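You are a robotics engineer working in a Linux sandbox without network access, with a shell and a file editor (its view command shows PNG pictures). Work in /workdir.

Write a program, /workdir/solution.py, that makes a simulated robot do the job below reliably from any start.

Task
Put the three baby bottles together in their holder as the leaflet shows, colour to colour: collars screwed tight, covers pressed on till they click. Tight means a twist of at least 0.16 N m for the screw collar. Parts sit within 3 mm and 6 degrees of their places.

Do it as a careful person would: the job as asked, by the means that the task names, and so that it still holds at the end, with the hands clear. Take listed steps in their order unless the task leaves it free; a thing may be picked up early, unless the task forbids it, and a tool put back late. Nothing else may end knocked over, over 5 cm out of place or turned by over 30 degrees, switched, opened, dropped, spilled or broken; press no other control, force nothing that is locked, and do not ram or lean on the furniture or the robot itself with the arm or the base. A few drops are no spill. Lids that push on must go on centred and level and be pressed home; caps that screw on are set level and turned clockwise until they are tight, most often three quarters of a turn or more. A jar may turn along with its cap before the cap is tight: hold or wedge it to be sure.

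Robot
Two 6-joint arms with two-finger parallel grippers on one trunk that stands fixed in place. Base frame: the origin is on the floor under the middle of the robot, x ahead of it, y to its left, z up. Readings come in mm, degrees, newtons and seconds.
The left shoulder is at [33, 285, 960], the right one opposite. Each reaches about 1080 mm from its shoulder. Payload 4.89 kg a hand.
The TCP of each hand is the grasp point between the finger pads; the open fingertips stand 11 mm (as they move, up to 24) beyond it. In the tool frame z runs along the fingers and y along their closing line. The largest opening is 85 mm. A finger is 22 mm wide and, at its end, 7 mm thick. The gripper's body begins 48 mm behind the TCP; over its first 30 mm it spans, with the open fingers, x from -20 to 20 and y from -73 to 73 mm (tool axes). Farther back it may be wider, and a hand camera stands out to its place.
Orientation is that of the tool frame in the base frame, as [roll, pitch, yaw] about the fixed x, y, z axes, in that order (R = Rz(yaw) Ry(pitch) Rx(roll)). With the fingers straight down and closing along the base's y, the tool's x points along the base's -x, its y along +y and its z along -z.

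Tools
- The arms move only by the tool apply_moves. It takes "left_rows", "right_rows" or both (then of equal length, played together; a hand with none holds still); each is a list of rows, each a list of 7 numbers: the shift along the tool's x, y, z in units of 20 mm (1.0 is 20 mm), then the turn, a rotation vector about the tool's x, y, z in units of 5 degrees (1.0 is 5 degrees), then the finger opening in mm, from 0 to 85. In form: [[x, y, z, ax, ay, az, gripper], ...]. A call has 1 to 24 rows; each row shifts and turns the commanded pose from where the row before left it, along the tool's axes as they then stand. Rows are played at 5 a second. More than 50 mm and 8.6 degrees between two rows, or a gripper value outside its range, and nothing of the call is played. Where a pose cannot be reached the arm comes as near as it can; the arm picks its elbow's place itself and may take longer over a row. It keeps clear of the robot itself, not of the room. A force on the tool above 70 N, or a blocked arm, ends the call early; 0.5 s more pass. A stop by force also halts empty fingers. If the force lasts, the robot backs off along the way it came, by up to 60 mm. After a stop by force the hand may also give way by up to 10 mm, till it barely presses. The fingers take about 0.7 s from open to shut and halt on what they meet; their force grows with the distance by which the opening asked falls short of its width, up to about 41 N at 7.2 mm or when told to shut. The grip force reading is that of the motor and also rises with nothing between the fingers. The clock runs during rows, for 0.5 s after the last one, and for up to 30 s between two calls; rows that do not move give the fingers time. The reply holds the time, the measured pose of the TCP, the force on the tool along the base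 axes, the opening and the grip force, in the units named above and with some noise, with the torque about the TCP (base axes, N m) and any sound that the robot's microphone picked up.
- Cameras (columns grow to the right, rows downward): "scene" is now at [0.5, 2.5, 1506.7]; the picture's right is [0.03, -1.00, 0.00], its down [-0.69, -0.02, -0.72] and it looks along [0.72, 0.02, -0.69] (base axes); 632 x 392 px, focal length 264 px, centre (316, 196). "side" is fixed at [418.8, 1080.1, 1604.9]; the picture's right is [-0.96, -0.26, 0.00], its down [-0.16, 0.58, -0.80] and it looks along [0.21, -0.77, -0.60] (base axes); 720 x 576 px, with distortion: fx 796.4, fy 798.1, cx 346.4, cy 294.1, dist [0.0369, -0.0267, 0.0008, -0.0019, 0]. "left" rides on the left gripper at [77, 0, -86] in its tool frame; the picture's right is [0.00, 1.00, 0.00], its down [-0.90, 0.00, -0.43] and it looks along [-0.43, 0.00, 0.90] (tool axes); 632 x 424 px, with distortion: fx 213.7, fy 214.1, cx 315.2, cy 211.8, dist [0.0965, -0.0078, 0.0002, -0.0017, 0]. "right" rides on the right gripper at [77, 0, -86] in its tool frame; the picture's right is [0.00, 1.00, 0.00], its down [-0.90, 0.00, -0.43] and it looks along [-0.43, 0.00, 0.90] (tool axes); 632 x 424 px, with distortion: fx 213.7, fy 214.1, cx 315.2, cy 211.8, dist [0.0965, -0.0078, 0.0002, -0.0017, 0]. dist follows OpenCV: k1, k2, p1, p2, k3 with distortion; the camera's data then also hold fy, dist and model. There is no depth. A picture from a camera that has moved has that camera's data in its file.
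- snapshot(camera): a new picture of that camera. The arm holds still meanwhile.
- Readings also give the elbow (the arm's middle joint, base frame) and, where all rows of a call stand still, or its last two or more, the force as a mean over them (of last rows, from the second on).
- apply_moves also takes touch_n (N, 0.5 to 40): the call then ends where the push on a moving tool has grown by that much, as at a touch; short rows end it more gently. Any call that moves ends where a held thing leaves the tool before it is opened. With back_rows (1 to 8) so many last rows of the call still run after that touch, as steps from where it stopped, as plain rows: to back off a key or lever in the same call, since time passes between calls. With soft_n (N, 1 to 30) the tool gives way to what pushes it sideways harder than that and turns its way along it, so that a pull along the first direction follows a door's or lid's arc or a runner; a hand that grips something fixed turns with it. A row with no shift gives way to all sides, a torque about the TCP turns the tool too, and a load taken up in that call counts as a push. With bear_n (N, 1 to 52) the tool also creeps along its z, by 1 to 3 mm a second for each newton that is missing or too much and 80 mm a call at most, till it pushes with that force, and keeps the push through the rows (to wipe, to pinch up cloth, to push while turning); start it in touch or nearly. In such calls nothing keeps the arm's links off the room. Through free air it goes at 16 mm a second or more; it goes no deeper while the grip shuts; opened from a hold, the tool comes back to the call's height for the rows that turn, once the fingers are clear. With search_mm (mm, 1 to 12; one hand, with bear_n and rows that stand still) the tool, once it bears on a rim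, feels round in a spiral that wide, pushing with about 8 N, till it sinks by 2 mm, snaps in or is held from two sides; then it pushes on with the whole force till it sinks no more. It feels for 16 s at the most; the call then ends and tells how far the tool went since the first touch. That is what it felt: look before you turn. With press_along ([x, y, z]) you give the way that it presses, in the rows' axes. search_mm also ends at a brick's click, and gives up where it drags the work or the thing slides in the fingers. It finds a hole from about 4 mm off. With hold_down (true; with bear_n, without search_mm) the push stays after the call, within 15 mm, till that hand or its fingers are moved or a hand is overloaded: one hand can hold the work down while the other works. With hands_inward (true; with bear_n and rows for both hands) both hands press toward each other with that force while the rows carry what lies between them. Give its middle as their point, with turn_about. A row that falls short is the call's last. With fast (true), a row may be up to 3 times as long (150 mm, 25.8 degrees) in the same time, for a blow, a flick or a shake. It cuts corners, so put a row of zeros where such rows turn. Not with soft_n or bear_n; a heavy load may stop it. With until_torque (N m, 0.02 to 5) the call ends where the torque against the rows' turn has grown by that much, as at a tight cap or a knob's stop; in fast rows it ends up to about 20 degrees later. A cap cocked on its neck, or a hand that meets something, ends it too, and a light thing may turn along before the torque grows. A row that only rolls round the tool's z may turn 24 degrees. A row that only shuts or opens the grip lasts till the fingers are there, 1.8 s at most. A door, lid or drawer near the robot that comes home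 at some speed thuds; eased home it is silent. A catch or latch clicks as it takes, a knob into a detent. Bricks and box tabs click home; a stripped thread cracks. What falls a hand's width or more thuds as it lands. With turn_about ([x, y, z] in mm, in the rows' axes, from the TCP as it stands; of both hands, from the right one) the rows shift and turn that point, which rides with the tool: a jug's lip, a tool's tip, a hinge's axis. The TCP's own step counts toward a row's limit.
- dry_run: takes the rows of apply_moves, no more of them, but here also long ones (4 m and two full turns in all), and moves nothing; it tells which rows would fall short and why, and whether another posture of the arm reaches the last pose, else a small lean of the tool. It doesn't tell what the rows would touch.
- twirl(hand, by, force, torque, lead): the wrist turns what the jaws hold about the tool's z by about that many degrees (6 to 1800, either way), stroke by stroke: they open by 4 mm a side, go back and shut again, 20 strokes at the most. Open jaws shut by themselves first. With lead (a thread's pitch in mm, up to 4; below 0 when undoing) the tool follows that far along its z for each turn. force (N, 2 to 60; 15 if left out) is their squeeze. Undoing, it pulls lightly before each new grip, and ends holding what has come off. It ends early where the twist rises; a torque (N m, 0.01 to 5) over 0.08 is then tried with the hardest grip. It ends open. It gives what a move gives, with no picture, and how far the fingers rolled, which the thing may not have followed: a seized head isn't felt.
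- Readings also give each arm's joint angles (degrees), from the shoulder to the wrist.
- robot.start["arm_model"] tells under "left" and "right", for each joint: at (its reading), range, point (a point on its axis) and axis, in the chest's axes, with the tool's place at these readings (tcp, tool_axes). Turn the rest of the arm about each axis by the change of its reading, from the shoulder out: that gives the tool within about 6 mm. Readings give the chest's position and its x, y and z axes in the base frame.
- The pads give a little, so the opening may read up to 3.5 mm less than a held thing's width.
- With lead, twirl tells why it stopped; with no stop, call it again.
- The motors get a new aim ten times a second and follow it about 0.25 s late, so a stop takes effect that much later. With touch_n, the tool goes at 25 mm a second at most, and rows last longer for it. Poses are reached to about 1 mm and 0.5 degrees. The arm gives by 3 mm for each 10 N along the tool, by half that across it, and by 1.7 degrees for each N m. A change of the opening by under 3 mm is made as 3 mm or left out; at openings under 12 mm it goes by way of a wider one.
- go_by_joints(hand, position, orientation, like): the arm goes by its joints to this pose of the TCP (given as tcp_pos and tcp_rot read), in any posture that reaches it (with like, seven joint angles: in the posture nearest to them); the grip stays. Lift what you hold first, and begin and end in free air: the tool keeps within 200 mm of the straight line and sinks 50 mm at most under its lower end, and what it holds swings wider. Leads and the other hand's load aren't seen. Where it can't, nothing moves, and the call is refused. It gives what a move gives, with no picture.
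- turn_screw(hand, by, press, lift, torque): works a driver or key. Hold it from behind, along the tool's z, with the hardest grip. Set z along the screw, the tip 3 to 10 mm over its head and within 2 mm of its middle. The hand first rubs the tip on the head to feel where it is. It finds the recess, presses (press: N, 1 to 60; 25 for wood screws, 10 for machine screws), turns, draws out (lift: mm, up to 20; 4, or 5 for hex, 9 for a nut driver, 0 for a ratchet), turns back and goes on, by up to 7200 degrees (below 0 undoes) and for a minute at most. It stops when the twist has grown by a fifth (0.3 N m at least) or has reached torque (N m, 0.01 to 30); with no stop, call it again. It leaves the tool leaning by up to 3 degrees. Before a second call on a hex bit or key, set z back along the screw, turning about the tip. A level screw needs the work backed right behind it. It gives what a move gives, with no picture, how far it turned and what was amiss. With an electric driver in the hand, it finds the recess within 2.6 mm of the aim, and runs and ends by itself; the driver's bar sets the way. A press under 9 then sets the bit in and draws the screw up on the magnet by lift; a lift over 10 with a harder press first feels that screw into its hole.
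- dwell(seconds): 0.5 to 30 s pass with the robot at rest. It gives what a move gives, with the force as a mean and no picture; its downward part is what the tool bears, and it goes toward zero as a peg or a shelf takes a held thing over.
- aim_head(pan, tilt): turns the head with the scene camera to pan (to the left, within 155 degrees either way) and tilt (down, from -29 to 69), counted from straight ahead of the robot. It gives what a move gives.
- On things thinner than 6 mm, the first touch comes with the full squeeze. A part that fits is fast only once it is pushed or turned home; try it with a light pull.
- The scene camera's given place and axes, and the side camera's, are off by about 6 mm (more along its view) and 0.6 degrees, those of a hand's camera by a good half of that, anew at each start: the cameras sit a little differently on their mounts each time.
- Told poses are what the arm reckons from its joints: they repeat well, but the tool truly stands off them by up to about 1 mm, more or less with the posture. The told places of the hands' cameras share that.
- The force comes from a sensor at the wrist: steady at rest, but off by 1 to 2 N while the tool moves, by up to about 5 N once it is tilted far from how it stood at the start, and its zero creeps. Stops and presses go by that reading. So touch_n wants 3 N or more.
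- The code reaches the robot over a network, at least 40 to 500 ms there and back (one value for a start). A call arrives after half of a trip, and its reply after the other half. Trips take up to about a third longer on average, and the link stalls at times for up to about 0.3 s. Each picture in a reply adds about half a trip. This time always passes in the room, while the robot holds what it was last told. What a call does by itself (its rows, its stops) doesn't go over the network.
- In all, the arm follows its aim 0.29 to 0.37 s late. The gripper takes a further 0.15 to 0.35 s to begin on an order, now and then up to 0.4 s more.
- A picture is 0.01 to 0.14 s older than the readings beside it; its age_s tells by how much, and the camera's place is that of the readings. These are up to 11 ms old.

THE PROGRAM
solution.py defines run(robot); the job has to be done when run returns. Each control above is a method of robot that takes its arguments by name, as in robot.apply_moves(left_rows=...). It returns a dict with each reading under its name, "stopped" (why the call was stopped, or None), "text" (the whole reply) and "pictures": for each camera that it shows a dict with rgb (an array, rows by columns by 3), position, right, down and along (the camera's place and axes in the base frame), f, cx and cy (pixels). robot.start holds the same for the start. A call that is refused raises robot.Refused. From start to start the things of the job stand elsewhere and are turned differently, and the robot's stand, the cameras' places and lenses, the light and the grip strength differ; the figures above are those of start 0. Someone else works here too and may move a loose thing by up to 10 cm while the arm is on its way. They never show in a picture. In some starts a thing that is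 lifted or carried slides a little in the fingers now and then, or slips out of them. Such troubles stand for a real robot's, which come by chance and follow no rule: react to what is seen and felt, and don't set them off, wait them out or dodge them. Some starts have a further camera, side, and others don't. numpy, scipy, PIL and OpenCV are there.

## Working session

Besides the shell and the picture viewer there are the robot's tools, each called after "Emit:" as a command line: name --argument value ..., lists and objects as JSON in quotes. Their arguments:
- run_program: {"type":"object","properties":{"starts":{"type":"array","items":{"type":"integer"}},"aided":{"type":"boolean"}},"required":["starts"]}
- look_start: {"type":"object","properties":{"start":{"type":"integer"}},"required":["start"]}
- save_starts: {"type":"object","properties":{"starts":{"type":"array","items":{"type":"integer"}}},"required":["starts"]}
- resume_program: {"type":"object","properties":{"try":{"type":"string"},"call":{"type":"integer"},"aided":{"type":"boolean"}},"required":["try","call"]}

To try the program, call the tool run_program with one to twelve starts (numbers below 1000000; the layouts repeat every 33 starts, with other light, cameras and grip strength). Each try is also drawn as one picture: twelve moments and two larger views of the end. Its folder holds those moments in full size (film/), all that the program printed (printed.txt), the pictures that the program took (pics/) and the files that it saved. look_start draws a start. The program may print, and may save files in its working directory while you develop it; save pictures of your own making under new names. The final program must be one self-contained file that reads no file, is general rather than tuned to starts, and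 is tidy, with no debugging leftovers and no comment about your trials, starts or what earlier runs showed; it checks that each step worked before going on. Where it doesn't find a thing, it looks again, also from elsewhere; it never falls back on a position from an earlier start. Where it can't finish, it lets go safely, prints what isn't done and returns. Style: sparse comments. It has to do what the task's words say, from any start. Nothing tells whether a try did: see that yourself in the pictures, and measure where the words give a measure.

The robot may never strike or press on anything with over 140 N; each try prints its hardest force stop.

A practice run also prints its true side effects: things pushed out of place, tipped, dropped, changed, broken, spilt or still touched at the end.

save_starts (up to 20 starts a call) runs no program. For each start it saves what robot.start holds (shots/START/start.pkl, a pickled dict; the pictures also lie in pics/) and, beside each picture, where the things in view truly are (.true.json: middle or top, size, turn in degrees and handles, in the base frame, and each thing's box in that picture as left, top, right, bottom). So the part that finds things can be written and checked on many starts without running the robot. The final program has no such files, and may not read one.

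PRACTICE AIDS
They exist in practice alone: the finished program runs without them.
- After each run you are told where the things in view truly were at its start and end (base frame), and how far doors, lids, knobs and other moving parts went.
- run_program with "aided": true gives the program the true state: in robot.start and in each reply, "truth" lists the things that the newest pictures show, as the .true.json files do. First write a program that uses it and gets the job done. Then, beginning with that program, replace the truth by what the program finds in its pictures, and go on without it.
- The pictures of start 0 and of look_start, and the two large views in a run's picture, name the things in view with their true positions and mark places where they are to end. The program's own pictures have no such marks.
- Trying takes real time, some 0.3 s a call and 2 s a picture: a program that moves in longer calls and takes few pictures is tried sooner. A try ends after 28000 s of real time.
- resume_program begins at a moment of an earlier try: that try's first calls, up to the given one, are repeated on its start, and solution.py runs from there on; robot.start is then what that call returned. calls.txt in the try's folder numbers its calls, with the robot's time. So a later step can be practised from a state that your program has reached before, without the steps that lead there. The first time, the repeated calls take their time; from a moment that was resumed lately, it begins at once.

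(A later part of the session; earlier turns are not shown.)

View /workdir/runs/002_start1/pics/000_side.png

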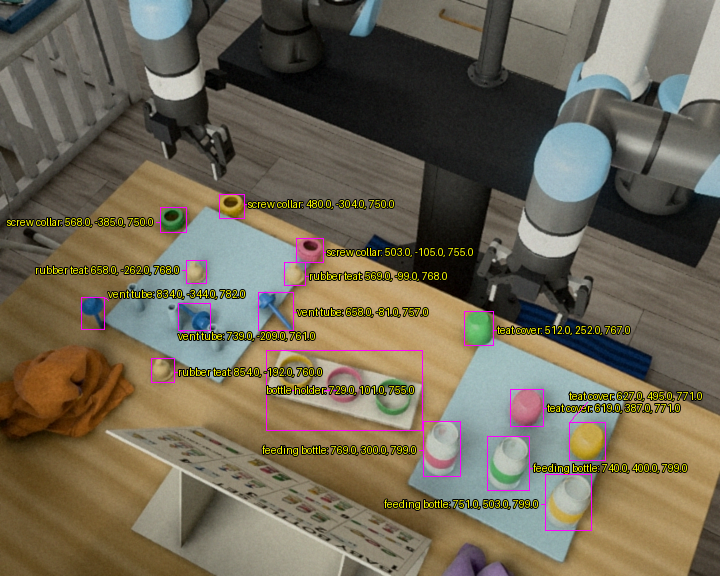

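View /workdir/runs/002_start1/pics/000_scene.png

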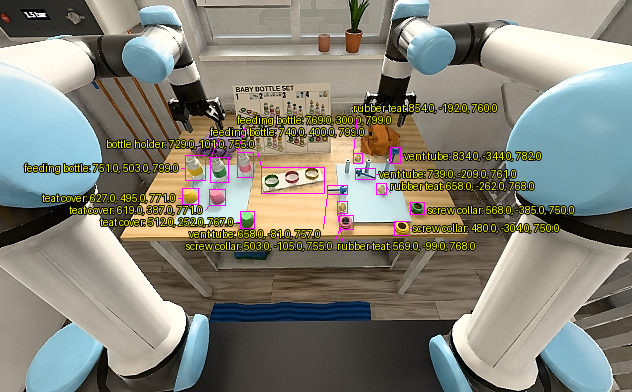

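```bash
cd /workdir; cat > tab.py <<'E'
import json,glob,sys,pickle
for s in range(20):
    seen={}
    for f in glob.glob(f'shots/{s}/pics/*.true.json'):
        for t in json.load(open(f))['things']:
            seen[(t['name'],tuple(t['centre']))]=t
    d=pickle.load(open(f'shots/{s}/start.pkl','rb'))
    print('---',s,len(seen),list(d['pictures']), [ (p['rgb'].shape,p['f']) for p in d['pictures'].values()])
    for k in sorted(seen):
        t=seen[k]; print('  ',t['name'][:14].ljust(14),[int(v) for v in t['centre']],'yaw',t['yaw'],'tilt',t['tilt'],t['foot_top_z'], t['size'] if s<3 or 'holder' in t['name'] else '',{a:b for a,b in t.items() if a not in('name','centre','yaw','tilt','foot_top_z','size','box')} or '')
E
python3 tab.py
```

```text
--- 0 16 ['scene', 'right', 'left', 'side'] [((392, 632, 3), 264.5), ((424, 632, 3), 213.7), ((424, 632, 3), 213.7), ((576, 720, 3), 796.4)]
   bottle holder  [812, 64, 755] yaw 23.0 tilt 0 [740.0, 770.0] [256.0, 88.0, 30.0] 
   feeding bottle [619, 246, 799] yaw -159.0 tilt 0 [748.0, 850.0] [52.0, 52.0, 102.0] 
   feeding bottle [867, 418, 799] yaw -167.0 tilt 0 [748.0, 850.0] [52.0, 52.0, 102.0] 
   feeding bottle [889, 336, 799] yaw -180.0 tilt 0 [748.0, 850.0] [52.0, 52.0, 102.0] 
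   rubber teat    [585, -248, 760] yaw 86.0 tilt 0 [740.0, 780.0] [38.0, 38.0, 40.0] 
   rubber teat    [700, -395, 768] yaw 100.0 tilt 0 [748.0, 788.0] [38.0, 38.0, 40.0] 
   rubber teat    [811, -168, 768] yaw -153.0 tilt 0 [748.0, 788.0] [38.0, 38.0, 40.0] 
   screw collar   [595, -326, 755] yaw 162.0 tilt 14 [738.0, 773.0] [49.0, 49.0, 20.0] 
   screw collar   [616, -148, 756] yaw -114.0 tilt 16 [738.0, 774.0] [49.0, 49.0, 20.0] 
   screw collar   [855, -432, 750] yaw 104.0 tilt 0 [740.0, 759.0] [49.0, 49.0, 20.0] 
   teat cover     [628, 410, 771] yaw 92.0 tilt 0 [748.0, 794.0] [50.0, 50.0, 46.0] 
   teat cover     [713, 200, 771] yaw 167.0 tilt 0 [748.0, 794.0] [50.0, 50.0, 46.0] 
   teat cover     [720, 335, 771] yaw 61.0 tilt 0 [748.0, 794.0] [50.0, 50.0, 46.0] 
   vent tube      [739, -157, 756] yaw -168.0 tilt 84 [729.0, 783.0] [38.0, 38.0, 84.0] 
   vent tube      [935, -375, 782] yaw 19.0 tilt 0 [740.0, 824.0] [38.0, 38.0, 84.0] 
   vent tube      [942, -209, 782] yaw -106.0 tilt 0 [740.0, 824.0] [38.0, 38.0, 84.0] 
--- 1 16 ['scene', 'right', 'left', 'side'] [((392, 632, 3), 245.8), ((424, 632, 3), 213.7), ((424, 632, 3), 213.7), ((576, 720, 3), 796.4)]
   bottle holder  [729, 101, 755] yaw -76.0 tilt 0 [740.0, 770.0] [256.0, 88.0, 30.0] 
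   feeding bottle [740, 400, 799] yaw -89.0 tilt 0 [748.0, 850.0] [52.0, 52.0, 102.0] 
   feeding bottle [751, 503, 799] yaw -3.0 tilt 0 [748.0, 850.0] [52.0, 52.0, 102.0] 
   feeding bottle [769, 300, 799] yaw -31.0 tilt 0 [748.0, 850.0] [52.0, 52.0, 102.0] 
   rubber teat    [569, -99, 768] yaw 54.0 tilt 0 [748.0, 788.0] [38.0, 38.0, 40.0] 
   rubber teat    [658, -262, 768] yaw 21.0 tilt 0 [748.0, 788.0] [38.0, 38.0, 40.0] 
   rubber teat    [854, -192, 760] yaw -163.0 tilt 0 [740.0, 780.0] [38.0, 38.0, 40.0] 
   screw collar   [480, -304, 750] yaw 97.0 tilt 0 [740.0, 759.0] [49.0, 49.0, 20.0] 
   screw collar   [503, -105, 755] yaw -90.0 tilt 14 [738.0, 773.0] [49.0, 49.0, 20.0] 
   screw collar   [568, -385, 750] yaw 111.0 tilt 0 [740.0, 759.0] [49.0, 49.0, 20.0] 
   teat cover     [512, 252, 767] yaw -146.0 tilt 11 [738.0, 796.0] [50.0, 50.0, 46.0] 
   teat cover     [619, 387, 771] yaw -153.0 tilt 0 [748.0, 794.0] [50.0, 50.0, 46.0] 
   teat cover     [627, 495, 771] yaw 118.0 tilt 0 [748.0, 794.0] [50.0, 50.0, 46.0] 
   vent tube      [658, -81, 757] yaw -13.0 tilt 70 [721.0, 792.0] [38.0, 38.0, 84.0] 
   vent tube      [739, -209, 761] yaw 161.0 tilt 77 [728.0, 793.0] [38.0, 38.0, 84.0] 
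   vent tube      [834, -344, 782] yaw 114.0 tilt 0 [740.0, 824.0] [38.0, 38.0, 84.0] 
--- 2 16 ['scene', 'right', 'left', 'side'] [((392, 632, 3), 249.2), ((424, 632, 3), 213.7), ((424, 632, 3), 213.7), ((576, 720, 3), 608.3)]
   bottle holder  [797, 68, 755] yaw 27.0 tilt 0 [740.0, 770.0] [256.0, 88.0, 30.0] 
   feeding bottle [773, 351, 799] yaw -164.0 tilt 0 [748.0, 850.0] [52.0, 52.0, 102.0] 
   feeding bottle [853, 603, 766] yaw -174.0 tilt 90 [729.0, 803.0] [52.0, 52.0, 102.0] 
   feeding bottle [890, 272, 799] yaw -168.0 tilt 0 [748.0, 850.0] [52.0, 52.0, 102.0] 
   rubber teat    [609, -313, 768] yaw -33.0 tilt 0 [748.0, 788.0] [38.0, 38.0, 40.0] 
   rubber teat    [730, -384, 760] yaw -82.0 tilt 0 [740.0, 780.0] [38.0, 38.0, 40.0] 
   rubber teat    [755, -118, 768] yaw -136.0 tilt 0 [748.0, 788.0] [38.0, 38.0, 40.0] 
   screw collar   [682, -98, 758] yaw -113.0 tilt 0 [748.0, 767.0] [49.0, 49.0, 20.0] 
   screw collar   [706, -242, 758] yaw -91.0 tilt 0 [748.0, 767.0] [49.0, 49.0, 20.0] 
   screw collar   [842, -383, 750] yaw -59.0 tilt 0 [740.0, 759.0] [49.0, 49.0, 20.0] 
   teat cover     [613, 493, 768] yaw -43.0 tilt 14 [739.0, 797.0] [50.0, 50.0, 46.0] 
   teat cover     [690, 260, 771] yaw -74.0 tilt 0 [748.0, 794.0] [50.0, 50.0, 46.0] 
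   teat cover     [764, 473, 771] yaw -16.0 tilt 0 [748.0, 794.0] [50.0, 50.0, 46.0] 
   vent tube      [829, -237, 761] yaw -169.0 tilt 77 [729.0, 793.0] [38.0, 38.0, 84.0] 
   vent tube      [898, -116, 759] yaw 12.0 tilt 75 [727.0, 792.0] [38.0, 38.0, 84.0] 
   vent tube      [946, -267, 753] yaw -165.0 tilt 77 [718.0, 788.0] [38.0, 38.0, 84.0] 
--- 3 16 ['scene', 'right', 'left', 'side'] [((392, 632, 3), 306.1), ((424, 632, 3), 213.7), ((424, 632, 3), 213.7), ((576, 720, 3), 796.4)]
   bottle holder  [690, 77, 755] yaw 157.0 tilt 0 [740.0, 770.0] [256.0, 88.0, 30.0] 
   feeding bottle [640, 508, 799] yaw -86.0 tilt 0 [748.0, 850.0]  
   feeding bottle [736, 293, 799] yaw 88.0 tilt 0 [748.0, 850.0]  
   feeding bottle [771, 446, 799] yaw -116.0 tilt 0 [748.0, 850.0]  
   rubber teat    [662, -101, 768] yaw -17.0 tilt 0 [748.0, 788.0]  
   rubber teat    [738, -234, 768] yaw 73.0 tilt 0 [748.0, 788.0]  
   rubber teat    [823, -380, 760] yaw -89.0 tilt 0 [740.0, 780.0]  
   screw collar   [553, -106, 758] yaw 154.0 tilt 0 [748.0, 767.0]  
   screw collar   [576, -380, 750] yaw -15.0 tilt 0 [740.0, 759.0]  
   screw collar   [839, -311, 755] yaw -2.0 tilt 12 [740.0, 770.0]  
   teat cover     [540, 398, 771] yaw -89.0 tilt 0 [748.0, 794.0]  
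   teat cover     [572, 515, 771] yaw 86.0 tilt 0 [748.0, 794.0]  
   teat cover     [637, 288, 771] yaw 106.0 tilt 0 [748.0, 794.0]  
   vent tube      [485, -198, 782] yaw 19.0 tilt 0 [740.0, 824.0]  
   vent tube      [789, -87, 757] yaw 50.0 tilt 70 [725.0, 790.0]  
   vent tube      [841, -223, 782] yaw -18.0 tilt 0 [740.0, 824.0]  
--- 4 16 ['scene', 'right', 'left', 'side'] [((392, 632, 3), 318.2), ((424, 632, 3), 213.7), ((424, 632, 3), 213.7), ((576, 720, 3), 575.0)]
   bottle holder  [714, 30, 755] yaw 180.0 tilt 0 [740.0, 770.0] [256.0, 88.0, 30.0] 
   feeding bottle [517, 380, 799] yaw -57.0 tilt 0 [748.0, 850.0]  
   feeding bottle [704, 355, 799] yaw 60.0 tilt 0 [748.0, 850.0]  
   feeding bottle [712, 236, 799] yaw 45.0 tilt 0 [748.0, 850.0]  
   rubber teat    [568, -266, 768] yaw 153.0 tilt 0 [748.0, 788.0]  
   rubber teat    [702, -160, 768] yaw 129.0 tilt 0 [748.0, 788.0]  
   rubber teat    [848, -290, 764] yaw -25.0 tilt 13 [739.0, 789.0]  
   screw collar   [494, -367, 755] yaw -81.0 tilt 12 [739.0, 770.0]  
   screw collar   [514, -148, 758] yaw -169.0 tilt 0 [748.0, 767.0]  
   screw collar   [840, -222, 755] yaw 82.0 tilt 13 [739.0, 771.0]  
   teat cover     [564, 235, 771] yaw -62.0 tilt 0 [748.0, 794.0]  
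   teat cover     [624, 466, 768] yaw 39.0 tilt 11 [738.0, 797.0]  
   teat cover     [795, 342, 771] yaw 121.0 tilt 0 [748.0, 794.0]  
   vent tube      [604, -170, 761] yaw 108.0 tilt 77 [725.0, 797.0]  
   vent tube      [636, -332, 761] yaw 82.0 tilt 77 [725.0, 797.0]  
   vent tube      [697, -277, 761] yaw -18.0 tilt 77 [725.0, 797.0]  
--- 5 16 ['scene', 'right', 'left', 'side'] [((392, 632, 3), 250.4), ((424, 632, 3), 213.7), ((424, 632, 3), 213.7), ((576, 720, 3), 594.9)]
   bottle holder  [695, 30, 755] yaw -90.0 tilt 0 [740.0, 770.0] [256.0, 88.0, 30.0] 
   feeding bottle [671, 287, 799] yaw 102.0 tilt 0 [748.0, 850.0]  
   feeding bottle [754, 399, 799] yaw -95.0 tilt 0 [748.0, 850.0]  
   feeding bottle [900, 256, 766] yaw 89.0 tilt 90 [740.0, 792.0]  
   rubber teat    [611, -253, 768] yaw -58.0 tilt 0 [748.0, 788.0]  
   rubber teat    [665, -184, 768] yaw -90.0 tilt 0 [748.0, 788.0]  
   rubber teat    [844, -290, 760] yaw -11.0 tilt 0 [740.0, 780.0]  
   screw collar   [542, -293, 758] yaw -179.0 tilt 0 [748.0, 767.0]  
   screw collar   [595, -131, 756] yaw -74.0 tilt 15 [739.0, 773.0]  
   screw collar   [706, -260, 758] yaw -38.0 tilt 0 [748.0, 767.0]  
   teat cover     [518, 206, 769] yaw -139.0 tilt 17 [739.0, 800.0]  
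   teat cover     [600, 356, 771] yaw 165.0 tilt 0 [748.0, 794.0]  
   teat cover     [678, 369, 771] yaw -161.0 tilt 0 [748.0, 794.0]  
   vent tube      [660, -346, 761] yaw -161.0 tilt 77 [725.0, 796.0]  
   vent tube      [792, -138, 756] yaw -107.0 tilt 84 [729.0, 783.0]  
   vent tube      [799, -411, 757] yaw -177.0 tilt 70 [721.0, 792.0]  
--- 6 16 ['scene', 'right', 'left', 'side'] [((392, 632, 3), 284.4), ((424, 632, 3), 213.7), ((424, 632, 3), 213.7), ((576, 720, 3), 619.3)]
   bottle holder  [667, 183, 755] yaw 171.0 tilt 0 [740.0, 770.0] [256.0, 88.0, 30.0] 
   feeding bottle [655, 539, 799] yaw 3.0 tilt 0 [748.0, 850.0]  
   feeding bottle [673, 358, 799] yaw 160.0 tilt 0 [748.0, 850.0]  
   feeding bottle [686, 455, 799] yaw -3.0 tilt 0 [748.0, 850.0]  
   rubber teat    [481, -171, 760] yaw 85.0 tilt 0 [740.0, 780.0]  
   rubber teat    [641, -54, 768] yaw 88.0 tilt 0 [748.0, 788.0]  
   rubber teat    [806, -193, 768] yaw 170.0 tilt 0 [748.0, 788.0]  
   screw collar   [494, -332, 750] yaw 145.0 tilt 0 [740.0, 759.0]  
   screw collar   [514, -39, 755] yaw -162.0 tilt 13 [739.0, 771.0]  
   screw collar   [557, -233, 758] yaw -10.0 tilt 0 [748.0, 767.0]  
   teat cover     [539, 513, 771] yaw -33.0 tilt 0 [748.0, 794.0]  
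   teat cover     [598, 435, 771] yaw -40.0 tilt 0 [748.0, 794.0]  
   teat cover     [828, 351, 769] yaw -30.0 tilt 16 [737.0, 801.0]  
   vent tube      [656, -325, 782] yaw -57.0 tilt 0 [740.0, 824.0]  
   vent tube      [718, -131, 761] yaw -50.0 tilt 77 [729.0, 793.0]  
   vent tube      [869, -43, 753] yaw 3.0 tilt 77 [717.0, 789.0]  
--- 7 16 ['scene', 'right', 'left', 'side'] [((392, 632, 3), 286.9), ((424, 632, 3), 213.7), ((424, 632, 3), 213.7), ((576, 720, 3), 569.5)]
   bottle holder  [805, 24, 755] yaw -175.0 tilt 0 [740.0, 770.0] [256.0, 88.0, 30.0] 
   feeding bottle [760, 473, 799] yaw 109.0 tilt 0 [748.0, 850.0]  
   feeding bottle [882, 488, 799] yaw -39.0 tilt 0 [748.0, 850.0]  
   feeding bottle [979, 199, 766] yaw -152.0 tilt 90 [729.0, 803.0]  
   rubber teat    [583, -202, 760] yaw 40.0 tilt 0 [740.0, 780.0]  
   rubber teat    [790, -131, 768] yaw 93.0 tilt 0 [748.0, 788.0]  
   rubber teat    [853, -182, 768] yaw -33.0 tilt 0 [748.0, 788.0]  
   screw collar   [698, -113, 758] yaw -156.0 tilt 0 [748.0, 767.0]  
   screw collar   [744, -229, 758] yaw 140.0 tilt 0 [748.0, 767.0]  
   screw collar   [761, -385, 750] yaw -100.0 tilt 0 [740.0, 759.0]  
   teat cover     [621, 281, 771] yaw -139.0 tilt 0 [748.0, 794.0]  
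   teat cover     [652, 427, 771] yaw -147.0 tilt 0 [748.0, 794.0]  
   teat cover     [761, 326, 771] yaw -174.0 tilt 0 [748.0, 794.0]  
   vent tube      [877, -292, 761] yaw 88.0 tilt 77 [725.0, 796.0]  
   vent tube      [943, -314, 782] yaw -93.0 tilt 0 [740.0, 824.0]  
   vent tube      [983, -18, 772] yaw -88.0 tilt 127 [727.0, 817.0]  
--- 8 16 ['scene', 'right', 'left', 'side'] [((392, 632, 3), 264.5), ((424, 632, 3), 213.7), ((424, 632, 3), 213.7), ((576, 720, 3), 643.8)]
   bottle holder  [787, 122, 755] yaw -78.0 tilt 0 [740.0, 770.0] [256.0, 88.0, 30.0] 
   feeding bottle [653, 627, 766] yaw 4.0 tilt 90 [733.0, 799.0]  
   feeding bottle [875, 617, 765] yaw 0.0 tilt 91 [728.0, 803.0]  
   feeding bottle [898, 318, 799] yaw 137.0 tilt 0 [748.0, 850.0]  
   rubber teat    [596, -327, 760] yaw 116.0 tilt 0 [740.0, 780.0]  
   rubber teat    [695, -175, 768] yaw 61.0 tilt 0 [748.0, 788.0]  
   rubber teat    [723, -75, 768] yaw 169.0 tilt 0 [748.0, 788.0]  
   screw collar   [609, -38, 755] yaw -71.0 tilt 12 [739.0, 771.0]  
   screw collar   [866, -172, 758] yaw 99.0 tilt 0 [748.0, 767.0]  
   screw collar   [946, -121, 754] yaw -178.0 tilt 10 [740.0, 768.0]  
   teat cover     [620, 294, 768] yaw -40.0 tilt 14 [739.0, 798.0]  
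   teat cover     [647, 382, 771] yaw 112.0 tilt 0 [748.0, 794.0]  
   teat cover     [772, 531, 771] yaw 109.0 tilt 0 [748.0, 794.0]  
   vent tube      [678, -320, 782] yaw -8.0 tilt 0 [740.0, 824.0]  
   vent tube      [849, -313, 757] yaw -115.0 tilt 70 [725.0, 790.0]  
   vent tube      [936, -30, 757] yaw -46.0 tilt 70 [725.0, 790.0]  
--- 9 16 ['scene', 'right', 'left', 'side'] [((392, 632, 3), 237.6), ((424, 632, 3), 213.7), ((424, 632, 3), 213.7), ((576, 720, 3), 620.8)]
   bottle holder  [667, 64, 755] yaw 171.0 tilt 0 [740.0, 770.0] [256.0, 88.0, 30.0] 
   feeding bottle [565, 399, 799] yaw 172.0 tilt 0 [748.0, 850.0]  
   feeding bottle [651, 420, 799] yaw -9.0 tilt 0 [748.0, 850.0]  
   feeding bottle [811, 213, 766] yaw 14.0 tilt 90 [736.0, 796.0]  
   rubber teat    [603, -238, 768] yaw -5.0 tilt 0 [748.0, 788.0]  
   rubber teat    [669, -362, 765] yaw 96.0 tilt 19 [739.0, 791.0]  
   rubber teat    [681, -121, 768] yaw -124.0 tilt 0 [748.0, 788.0]  
   screw collar   [495, -308, 755] yaw -7.0 tilt 14 [739.0, 772.0]  
   screw collar   [559, -84, 756] yaw -135.0 tilt 16 [737.0, 776.0]  
   screw collar   [770, -340, 758] yaw -143.0 tilt 0 [748.0, 767.0]  
   teat cover     [521, 511, 769] yaw -25.0 tilt 17 [737.0, 801.0]  
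   teat cover     [655, 494, 771] yaw -74.0 tilt 0 [748.0, 794.0]  
   teat cover     [690, 291, 771] yaw 179.0 tilt 0 [748.0, 794.0]  
   vent tube      [485, -187, 782] yaw -122.0 tilt 0 [740.0, 824.0]  
   vent tube      [829, -206, 782] yaw 30.0 tilt 0 [740.0, 824.0]  
   vent tube      [848, -88, 753] yaw 5.0 tilt 77 [723.0, 783.0]  
--- 10 16 ['scene', 'right', 'left', 'side'] [((392, 632, 3), 265.0), ((424, 632, 3), 213.7), ((424, 632, 3), 213.7), ((576, 720, 3), 619.8)]
   bottle holder  [728, 20, 755] yaw 141.0 tilt 0 [740.0, 770.0] [256.0, 88.0, 30.0] 
   feeding bottle [580, 410, 799] yaw 172.0 tilt 0 [748.0, 850.0]  
   feeding bottle [751, 352, 799] yaw 48.0 tilt 0 [748.0, 850.0]  
   feeding bottle [849, 227, 799] yaw 180.0 tilt 0 [748.0, 850.0]  
   rubber teat    [692, -132, 766] yaw 123.0 tilt 25 [737.0, 795.0]  
   rubber teat    [697, -418, 764] yaw 152.0 tilt 14 [738.0, 790.0]  
   rubber teat    [874, -253, 768] yaw -85.0 tilt 0 [748.0, 788.0]  
   screw collar   [543, -324, 755] yaw 120.0 tilt 14 [738.0, 773.0]  
   screw collar   [593, -171, 758] yaw 14.0 tilt 0 [748.0, 767.0]  
   screw collar   [625, -301, 758] yaw 12.0 tilt 0 [748.0, 767.0]  
   teat cover     [572, 205, 771] yaw -122.0 tilt 0 [748.0, 794.0]  
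   teat cover     [602, 303, 771] yaw -15.0 tilt 0 [748.0, 794.0]  
   teat cover     [673, 445, 769] yaw 76.0 tilt 16 [738.0, 800.0]  
   vent tube      [759, -264, 761] yaw -138.0 tilt 77 [733.0, 789.0]  
   vent tube      [820, -406, 782] yaw 176.0 tilt 0 [740.0, 824.0]  
   vent tube      [820, -184, 794] yaw -90.0 tilt 0 [752.0, 836.0]  
--- 11 16 ['scene', 'right', 'left', 'side'] [((392, 632, 3), 293.5), ((424, 632, 3), 213.7), ((424, 632, 3), 213.7), ((576, 720, 3), 612.8)]
   bottle holder  [653, -25, 755] yaw -18.0 tilt 0 [740.0, 770.0] [256.0, 88.0, 30.0] 
   feeding bottle [698, 398, 799] yaw 28.0 tilt 0 [748.0, 850.0]  
   feeding bottle [705, 193, 799] yaw -23.0 tilt 0 [748.0, 850.0]  
   feeding bottle [782, 294, 799] yaw 98.0 tilt 0 [748.0, 850.0]  
   rubber teat    [493, -320, 765] yaw 136.0 tilt 19 [737.0, 793.0]  
   rubber teat    [601, -292, 768] yaw -47.0 tilt 0 [748.0, 788.0]  
   rubber teat    [666, -192, 768] yaw -73.0 tilt 0 [748.0, 788.0]  
   screw collar   [491, -416, 755] yaw -120.0 tilt 13 [738.0, 772.0]  
   screw collar   [568, -181, 756] yaw 170.0 tilt 15 [739.0, 772.0]  
   screw collar   [600, -382, 758] yaw -154.0 tilt 0 [748.0, 767.0]  
   teat cover     [553, 215, 771] yaw -143.0 tilt 0 [748.0, 794.0]  
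   teat cover     [579, 307, 771] yaw 163.0 tilt 0 [748.0, 794.0]  
   teat cover     [665, 299, 771] yaw 162.0 tilt 0 [748.0, 794.0]  
   vent tube      [576, -478, 782] yaw 48.0 tilt 0 [740.0, 824.0]  
   vent tube      [735, -212, 761] yaw 103.0 tilt 77 [729.0, 792.0]  
   vent tube      [834, -424, 757] yaw -137.0 tilt 70 [725.0, 790.0]  
--- 12 16 ['scene', 'right', 'left', 'side'] [((392, 632, 3), 306.9), ((424, 632, 3), 213.7), ((424, 632, 3), 213.7), ((576, 720, 3), 608.8)]
   bottle holder  [728, 114, 755] yaw -6.0 tilt 0 [740.0, 770.0] [256.0, 88.0, 30.0] 
   feeding bottle [559, 196, 766] yaw -21.0 tilt 90 [733.0, 800.0]  
   feeding bottle [668, 453, 799] yaw 76.0 tilt 0 [748.0, 850.0]  
   feeding bottle [803, 595, 766] yaw -179.0 tilt 90 [731.0, 801.0]  
   rubber teat    [657, -323, 768] yaw -75.0 tilt 0 [748.0, 788.0]  
   rubber teat    [682, -126, 768] yaw -25.0 tilt 0 [748.0, 788.0]  
   rubber teat    [810, -283, 768] yaw -118.0 tilt 0 [748.0, 788.0]  
   screw collar   [502, -89, 754] yaw -158.0 tilt 11 [738.0, 771.0]  
   screw collar   [507, -217, 758] yaw 84.0 tilt 0 [748.0, 767.0]  
   screw collar   [512, -311, 758] yaw -21.0 tilt 0 [748.0, 767.0]  
   teat cover     [541, 285, 771] yaw 37.0 tilt 0 [748.0, 794.0]  
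   teat cover     [556, 482, 771] yaw 141.0 tilt 0 [748.0, 794.0]  
   teat cover     [624, 324, 771] yaw 86.0 tilt 0 [748.0, 794.0]  
   vent tube      [596, -294, 761] yaw -178.0 tilt 77 [733.0, 789.0]  
   vent tube      [761, -212, 794] yaw -24.0 tilt 0 [752.0, 836.0]  
   vent tube      [840, -80, 782] yaw 175.0 tilt 0 [740.0, 824.0]  
--- 13 16 ['scene', 'right', 'left', 'side'] [((392, 632, 3), 295.8), ((424, 632, 3), 213.7), ((424, 632, 3), 213.7), ((576, 720, 3), 533.3)]
   bottle holder  [760, 55, 755] yaw 30.0 tilt 0 [740.0, 770.0] [256.0, 88.0, 30.0] 
   feeding bottle [639, 457, 799] yaw 174.0 tilt 0 [748.0, 850.0]  
   feeding bottle [771, 450, 799] yaw -2.0 tilt 0 [748.0, 850.0]  
   feeding bottle [841, 527, 766] yaw -175.0 tilt 90 [738.0, 794.0]  
   rubber teat    [534, -236, 764] yaw 54.0 tilt 13 [738.0, 789.0]  
   rubber teat    [541, -397, 764] yaw 110.0 tilt 16 [739.0, 790.0]  
   rubber teat    [689, -128, 765] yaw 99.0 tilt 19 [739.0, 791.0]  
   screw collar   [593, -134, 756] yaw -76.0 tilt 16 [738.0, 774.0]  
   screw collar   [628, -342, 758] yaw 61.0 tilt 0 [748.0, 767.0]  
   screw collar   [689, -198, 758] yaw 87.0 tilt 0 [748.0, 767.0]  
   teat cover     [582, 216, 771] yaw 22.0 tilt 0 [748.0, 794.0]  
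   teat cover     [713, 350, 771] yaw -39.0 tilt 0 [748.0, 794.0]  
   teat cover     [845, 337, 771] yaw 43.0 tilt 0 [748.0, 794.0]  
   vent tube      [780, -179, 761] yaw 131.0 tilt 77 [729.0, 792.0]  
   vent tube      [789, -285, 761] yaw -160.0 tilt 77 [725.0, 797.0]  
   vent tube      [887, -251, 782] yaw 40.0 tilt 0 [740.0, 824.0]  
--- 14 16 ['scene', 'right', 'left', 'side'] [((392, 632, 3), 314.2), ((424, 632, 3), 213.7), ((424, 632, 3), 213.7), ((576, 720, 3), 530.7)]
   bottle holder  [701, 30, 755] yaw -159.0 tilt 0 [740.0, 770.0] [256.0, 88.0, 30.0] 
   feeding bottle [571, 315, 799] yaw -70.0 tilt 0 [748.0, 850.0]  
   feeding bottle [779, 368, 799] yaw 130.0 tilt 0 [748.0, 850.0]  
   feeding bottle [870, 377, 799] yaw -65.0 tilt 0 [748.0, 850.0]  
   rubber teat    [658, -141, 768] yaw 170.0 tilt 0 [748.0, 788.0]  
   rubber teat    [688, -252, 768] yaw -173.0 tilt 0 [748.0, 788.0]  
   rubber teat    [756, -346, 768] yaw 20.0 tilt 0 [748.0, 788.0]  
   screw collar   [547, -377, 756] yaw -136.0 tilt 15 [737.0, 775.0]  
   screw collar   [567, -182, 758] yaw 167.0 tilt 0 [748.0, 767.0]  
   screw collar   [586, -276, 758] yaw -176.0 tilt 0 [748.0, 767.0]  
   teat cover     [555, 192, 767] yaw 16.0 tilt 10 [739.0, 795.0]  
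   teat cover     [784, 281, 771] yaw -46.0 tilt 0 [748.0, 794.0]  
   teat cover     [805, 458, 771] yaw 74.0 tilt 0 [748.0, 794.0]  
   vent tube      [663, -385, 756] yaw 17.0 tilt 84 [729.0, 783.0]  
   vent tube      [732, -161, 760] yaw -48.0 tilt 76 [728.0, 792.0]  
   vent tube      [826, -410, 782] yaw 65.0 tilt 0 [740.0, 824.0]  
--- 15 16 ['scene', 'right', 'left', 'side'] [((392, 632, 3), 283.1), ((424, 632, 3), 213.7), ((424, 632, 3), 213.7), ((576, 720, 3), 628.6)]
   bottle holder  [710, 47, 755] yaw -69.0 tilt 0 [740.0, 770.0] [256.0, 88.0, 30.0] 
   feeding bottle [629, 247, 799] yaw 126.0 tilt 0 [748.0, 850.0]  
   feeding bottle [833, 535, 766] yaw 1.0 tilt 90 [735.0, 797.0]  
   feeding bottle [885, 279, 799] yaw 18.0 tilt 0 [748.0, 850.0]  
   rubber teat    [726, -202, 768] yaw -166.0 tilt 0 [748.0, 788.0]  
   rubber teat    [768, -132, 766] yaw 14.0 tilt 26 [738.0, 794.0]  
   rubber teat    [904, -215, 768] yaw -100.0 tilt 0 [748.0, 788.0]  
   screw collar   [582, -364, 754] yaw -142.0 tilt 10 [738.0, 770.0]  
   screw collar   [602, -154, 755] yaw 97.0 tilt 14 [738.0, 773.0]  
   screw collar   [934, -374, 756] yaw 115.0 tilt 14 [738.0, 773.0]  
   teat cover     [590, 363, 767] yaw 137.0 tilt 11 [738.0, 796.0]  
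   teat cover     [688, 386, 771] yaw 103.0 tilt 0 [748.0, 794.0]  
   teat cover     [769, 342, 771] yaw -46.0 tilt 0 [748.0, 794.0]  
   vent tube      [653, -366, 761] yaw 164.0 tilt 77 [732.0, 789.0]  
   vent tube      [842, -382, 756] yaw 8.0 tilt 84 [732.0, 780.0]  
   vent tube      [851, -141, 757] yaw -49.0 tilt 70 [725.0, 790.0]  
--- 16 16 ['scene', 'right', 'left', 'side'] [((392, 632, 3), 319.9), ((424, 632, 3), 213.7), ((424, 632, 3), 213.7), ((576, 720, 3), 607.8)]
   bottle holder  [697, 37, 755] yaw 7.0 tilt 0 [740.0, 770.0] [256.0, 88.0, 30.0] 
   feeding bottle [508, 240, 799] yaw 162.0 tilt 0 [748.0, 850.0]  
   feeding bottle [673, 248, 799] yaw 177.0 tilt 0 [748.0, 850.0]  
   feeding bottle [761, 380, 799] yaw -36.0 tilt 0 [748.0, 850.0]  
   rubber teat    [634, -195, 768] yaw 21.0 tilt 0 [748.0, 788.0]  
   rubber teat    [732, -321, 768] yaw 53.0 tilt 0 [748.0, 788.0]  
   rubber teat    [846, -396, 764] yaw -67.0 tilt 13 [739.0, 789.0]  
   screw collar   [560, -202, 758] yaw -23.0 tilt 0 [748.0, 767.0]  
   screw collar   [580, -435, 758] yaw 30.0 tilt 0 [748.0, 767.0]  
   screw collar   [763, -470, 754] yaw -175.0 tilt 11 [740.0, 769.0]  
   teat cover     [562, 148, 771] yaw 168.0 tilt 0 [748.0, 794.0]  
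   teat cover     [658, 408, 769] yaw 54.0 tilt 17 [737.0, 802.0]  
   teat cover     [751, 273, 771] yaw -25.0 tilt 0 [748.0, 794.0]  
   vent tube      [734, -233, 761] yaw 164.0 tilt 77 [729.0, 792.0]  
   vent tube      [807, -268, 756] yaw 105.0 tilt 84 [725.0, 787.0]  
   vent tube      [841, -320, 782] yaw -20.0 tilt 0 [740.0, 824.0]  
--- 17 16 ['scene', 'right', 'left', 'side'] [((392, 632, 3), 261.8), ((424, 632, 3), 213.7), ((424, 632, 3), 213.7), ((576, 720, 3), 796.4)]
   bottle holder  [756, 119, 755] yaw 36.0 tilt 0 [740.0, 770.0] [256.0, 88.0, 30.0] 
   feeding bottle [660, 268, 766] yaw 166.0 tilt 90 [729.0, 803.0]  
   feeding bottle [694, 478, 799] yaw 8.0 tilt 0 [748.0, 850.0]  
   feeding bottle [804, 488, 799] yaw -82.0 tilt 0 [748.0, 850.0]  
   rubber teat    [534, -296, 760] yaw 131.0 tilt 0 [740.0, 780.0]  
   rubber teat    [579, -45, 768] yaw -139.0 tilt 0 [748.0, 788.0]  
   rubber teat    [802, -192, 768] yaw 57.0 tilt 0 [748.0, 788.0]  
   screw collar   [592, -197, 758] yaw -75.0 tilt 0 [748.0, 767.0]  
   screw collar   [712, -317, 755] yaw -72.0 tilt 12 [739.0, 770.0]  
   screw collar   [891, -67, 755] yaw -149.0 tilt 12 [738.0, 771.0]  
   teat cover     [590, 489, 771] yaw -4.0 tilt 0 [748.0, 794.0]  
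   teat cover     [704, 565, 771] yaw -11.0 tilt 0 [748.0, 794.0]  
   teat cover     [855, 294, 767] yaw -179.0 tilt 10 [738.0, 796.0]  
   vent tube      [622, -114, 761] yaw -4.0 tilt 77 [725.0, 796.0]  
   vent tube      [812, -16, 756] yaw 25.0 tilt 84 [725.0, 787.0]  
   vent tube      [902, -223, 782] yaw 90.0 tilt 0 [740.0, 824.0]  
--- 18 16 ['scene', 'right', 'left', 'side'] [((392, 632, 3), 273.3), ((424, 632, 3), 213.7), ((424, 632, 3), 213.7), ((576, 720, 3), 526.2)]
   bottle holder  [816, 91, 755] yaw -14.0 tilt 0 [740.0, 770.0] [256.0, 88.0, 30.0] 
   feeding bottle [816, 426, 799] yaw -55.0 tilt 0 [748.0, 850.0]  
   feeding bottle [899, 575, 766] yaw -4.0 tilt 90 [738.0, 794.0]  
   feeding bottle [922, 280, 799] yaw 0.0 tilt 0 [748.0, 850.0]  
   rubber teat    [666, -379, 760] yaw -64.0 tilt 0 [740.0, 780.0]  
   rubber teat    [739, -82, 768] yaw -101.0 tilt 0 [748.0, 788.0]  
   rubber teat    [843, -237, 768] yaw -119.0 tilt 0 [748.0, 788.0]  
   screw collar   [632, -78, 758] yaw -47.0 tilt 0 [748.0, 767.0]  
   screw collar   [738, -202, 758] yaw -78.0 tilt 0 [748.0, 767.0]  
   screw collar   [810, -369, 750] yaw 96.0 tilt 0 [740.0, 759.0]  
   teat cover     [638, 380, 771] yaw 64.0 tilt 0 [748.0, 794.0]  
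   teat cover     [665, 299, 771] yaw 107.0 tilt 0 [748.0, 794.0]  
   teat cover     [740, 522, 768] yaw -32.0 tilt 12 [738.0, 797.0]  
   vent tube      [838, -61, 756] yaw -141.0 tilt 84 [727.0, 786.0]  
   vent tube      [908, -168, 782] yaw 34.0 tilt 0 [740.0, 824.0]  
   vent tube      [911, -258, 782] yaw -79.0 tilt 0 [740.0, 824.0]  
--- 19 16 ['scene', 'right', 'left', 'side'] [((392, 632, 3), 301.3), ((424, 632, 3), 213.7), ((424, 632, 3), 213.7), ((576, 720, 3), 612.5)]
   bottle holder  [634, 2, 755] yaw 34.0 tilt 0 [740.0, 770.0] [256.0, 88.0, 30.0] 
   feeding bottle [516, 326, 799] yaw -162.0 tilt 0 [748.0, 850.0]  
   feeding bottle [699, 437, 799] yaw -13.0 tilt 0 [748.0, 850.0]  
   feeding bottle [780, 259, 799] yaw 173.0 tilt 0 [748.0, 850.0]  
   rubber teat    [614, -316, 768] yaw 37.0 tilt 0 [748.0, 788.0]  
   rubber teat    [721, -283, 768] yaw 101.0 tilt 0 [748.0, 788.0]  
   rubber teat    [737, -153, 768] yaw 14.0 tilt 0 [748.0, 788.0]  
   screw collar   [504, -423, 754] yaw -7.0 tilt 10 [740.0, 768.0]  
   screw collar   [508, -313, 758] yaw 71.0 tilt 0 [748.0, 767.0]  
   screw collar   [660, -156, 758] yaw 60.0 tilt 0 [748.0, 767.0]  
   teat cover     [617, 214, 771] yaw -67.0 tilt 0 [748.0, 794.0]  
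   teat cover     [662, 332, 771] yaw 83.0 tilt 0 [748.0, 794.0]  
   teat cover     [794, 411, 771] yaw -120.0 tilt 0 [748.0, 794.0]  
   vent tube      [643, -421, 782] yaw 20.0 tilt 0 [740.0, 824.0]  
   vent tube      [807, -136, 782] yaw -42.0 tilt 0 [740.0, 824.0]  
   vent tube      [829, -284, 757] yaw -88.0 tilt 70 [725.0, 790.0]  
```

```bash
cd /workdir; mkdir -p v; python3 -c "
import cv2,numpy as np,os
ims=[]
for s in range(20):
    im=cv2.imread(f'shots/{s}/pics/000_scene.png')
    ims.append(cv2.resize(im,(632,392)))
for k in range(2):
    rows=[np.hstack(ims[k*9+i*3:k*9+i*3+3]) for i in range(3)]
    cv2.imwrite(f'v/m{k}.png',np.vstack(rows))
im=cv2.imread('shots/0/pics/000_side.png')
cv2.imwrite('v/leaf.png',cv2.resize(im[80:360,0:380],None,fx=4,fy=4,interpolation=cv2.INTER_CUBIC))
"
```

```text
(no output)
```

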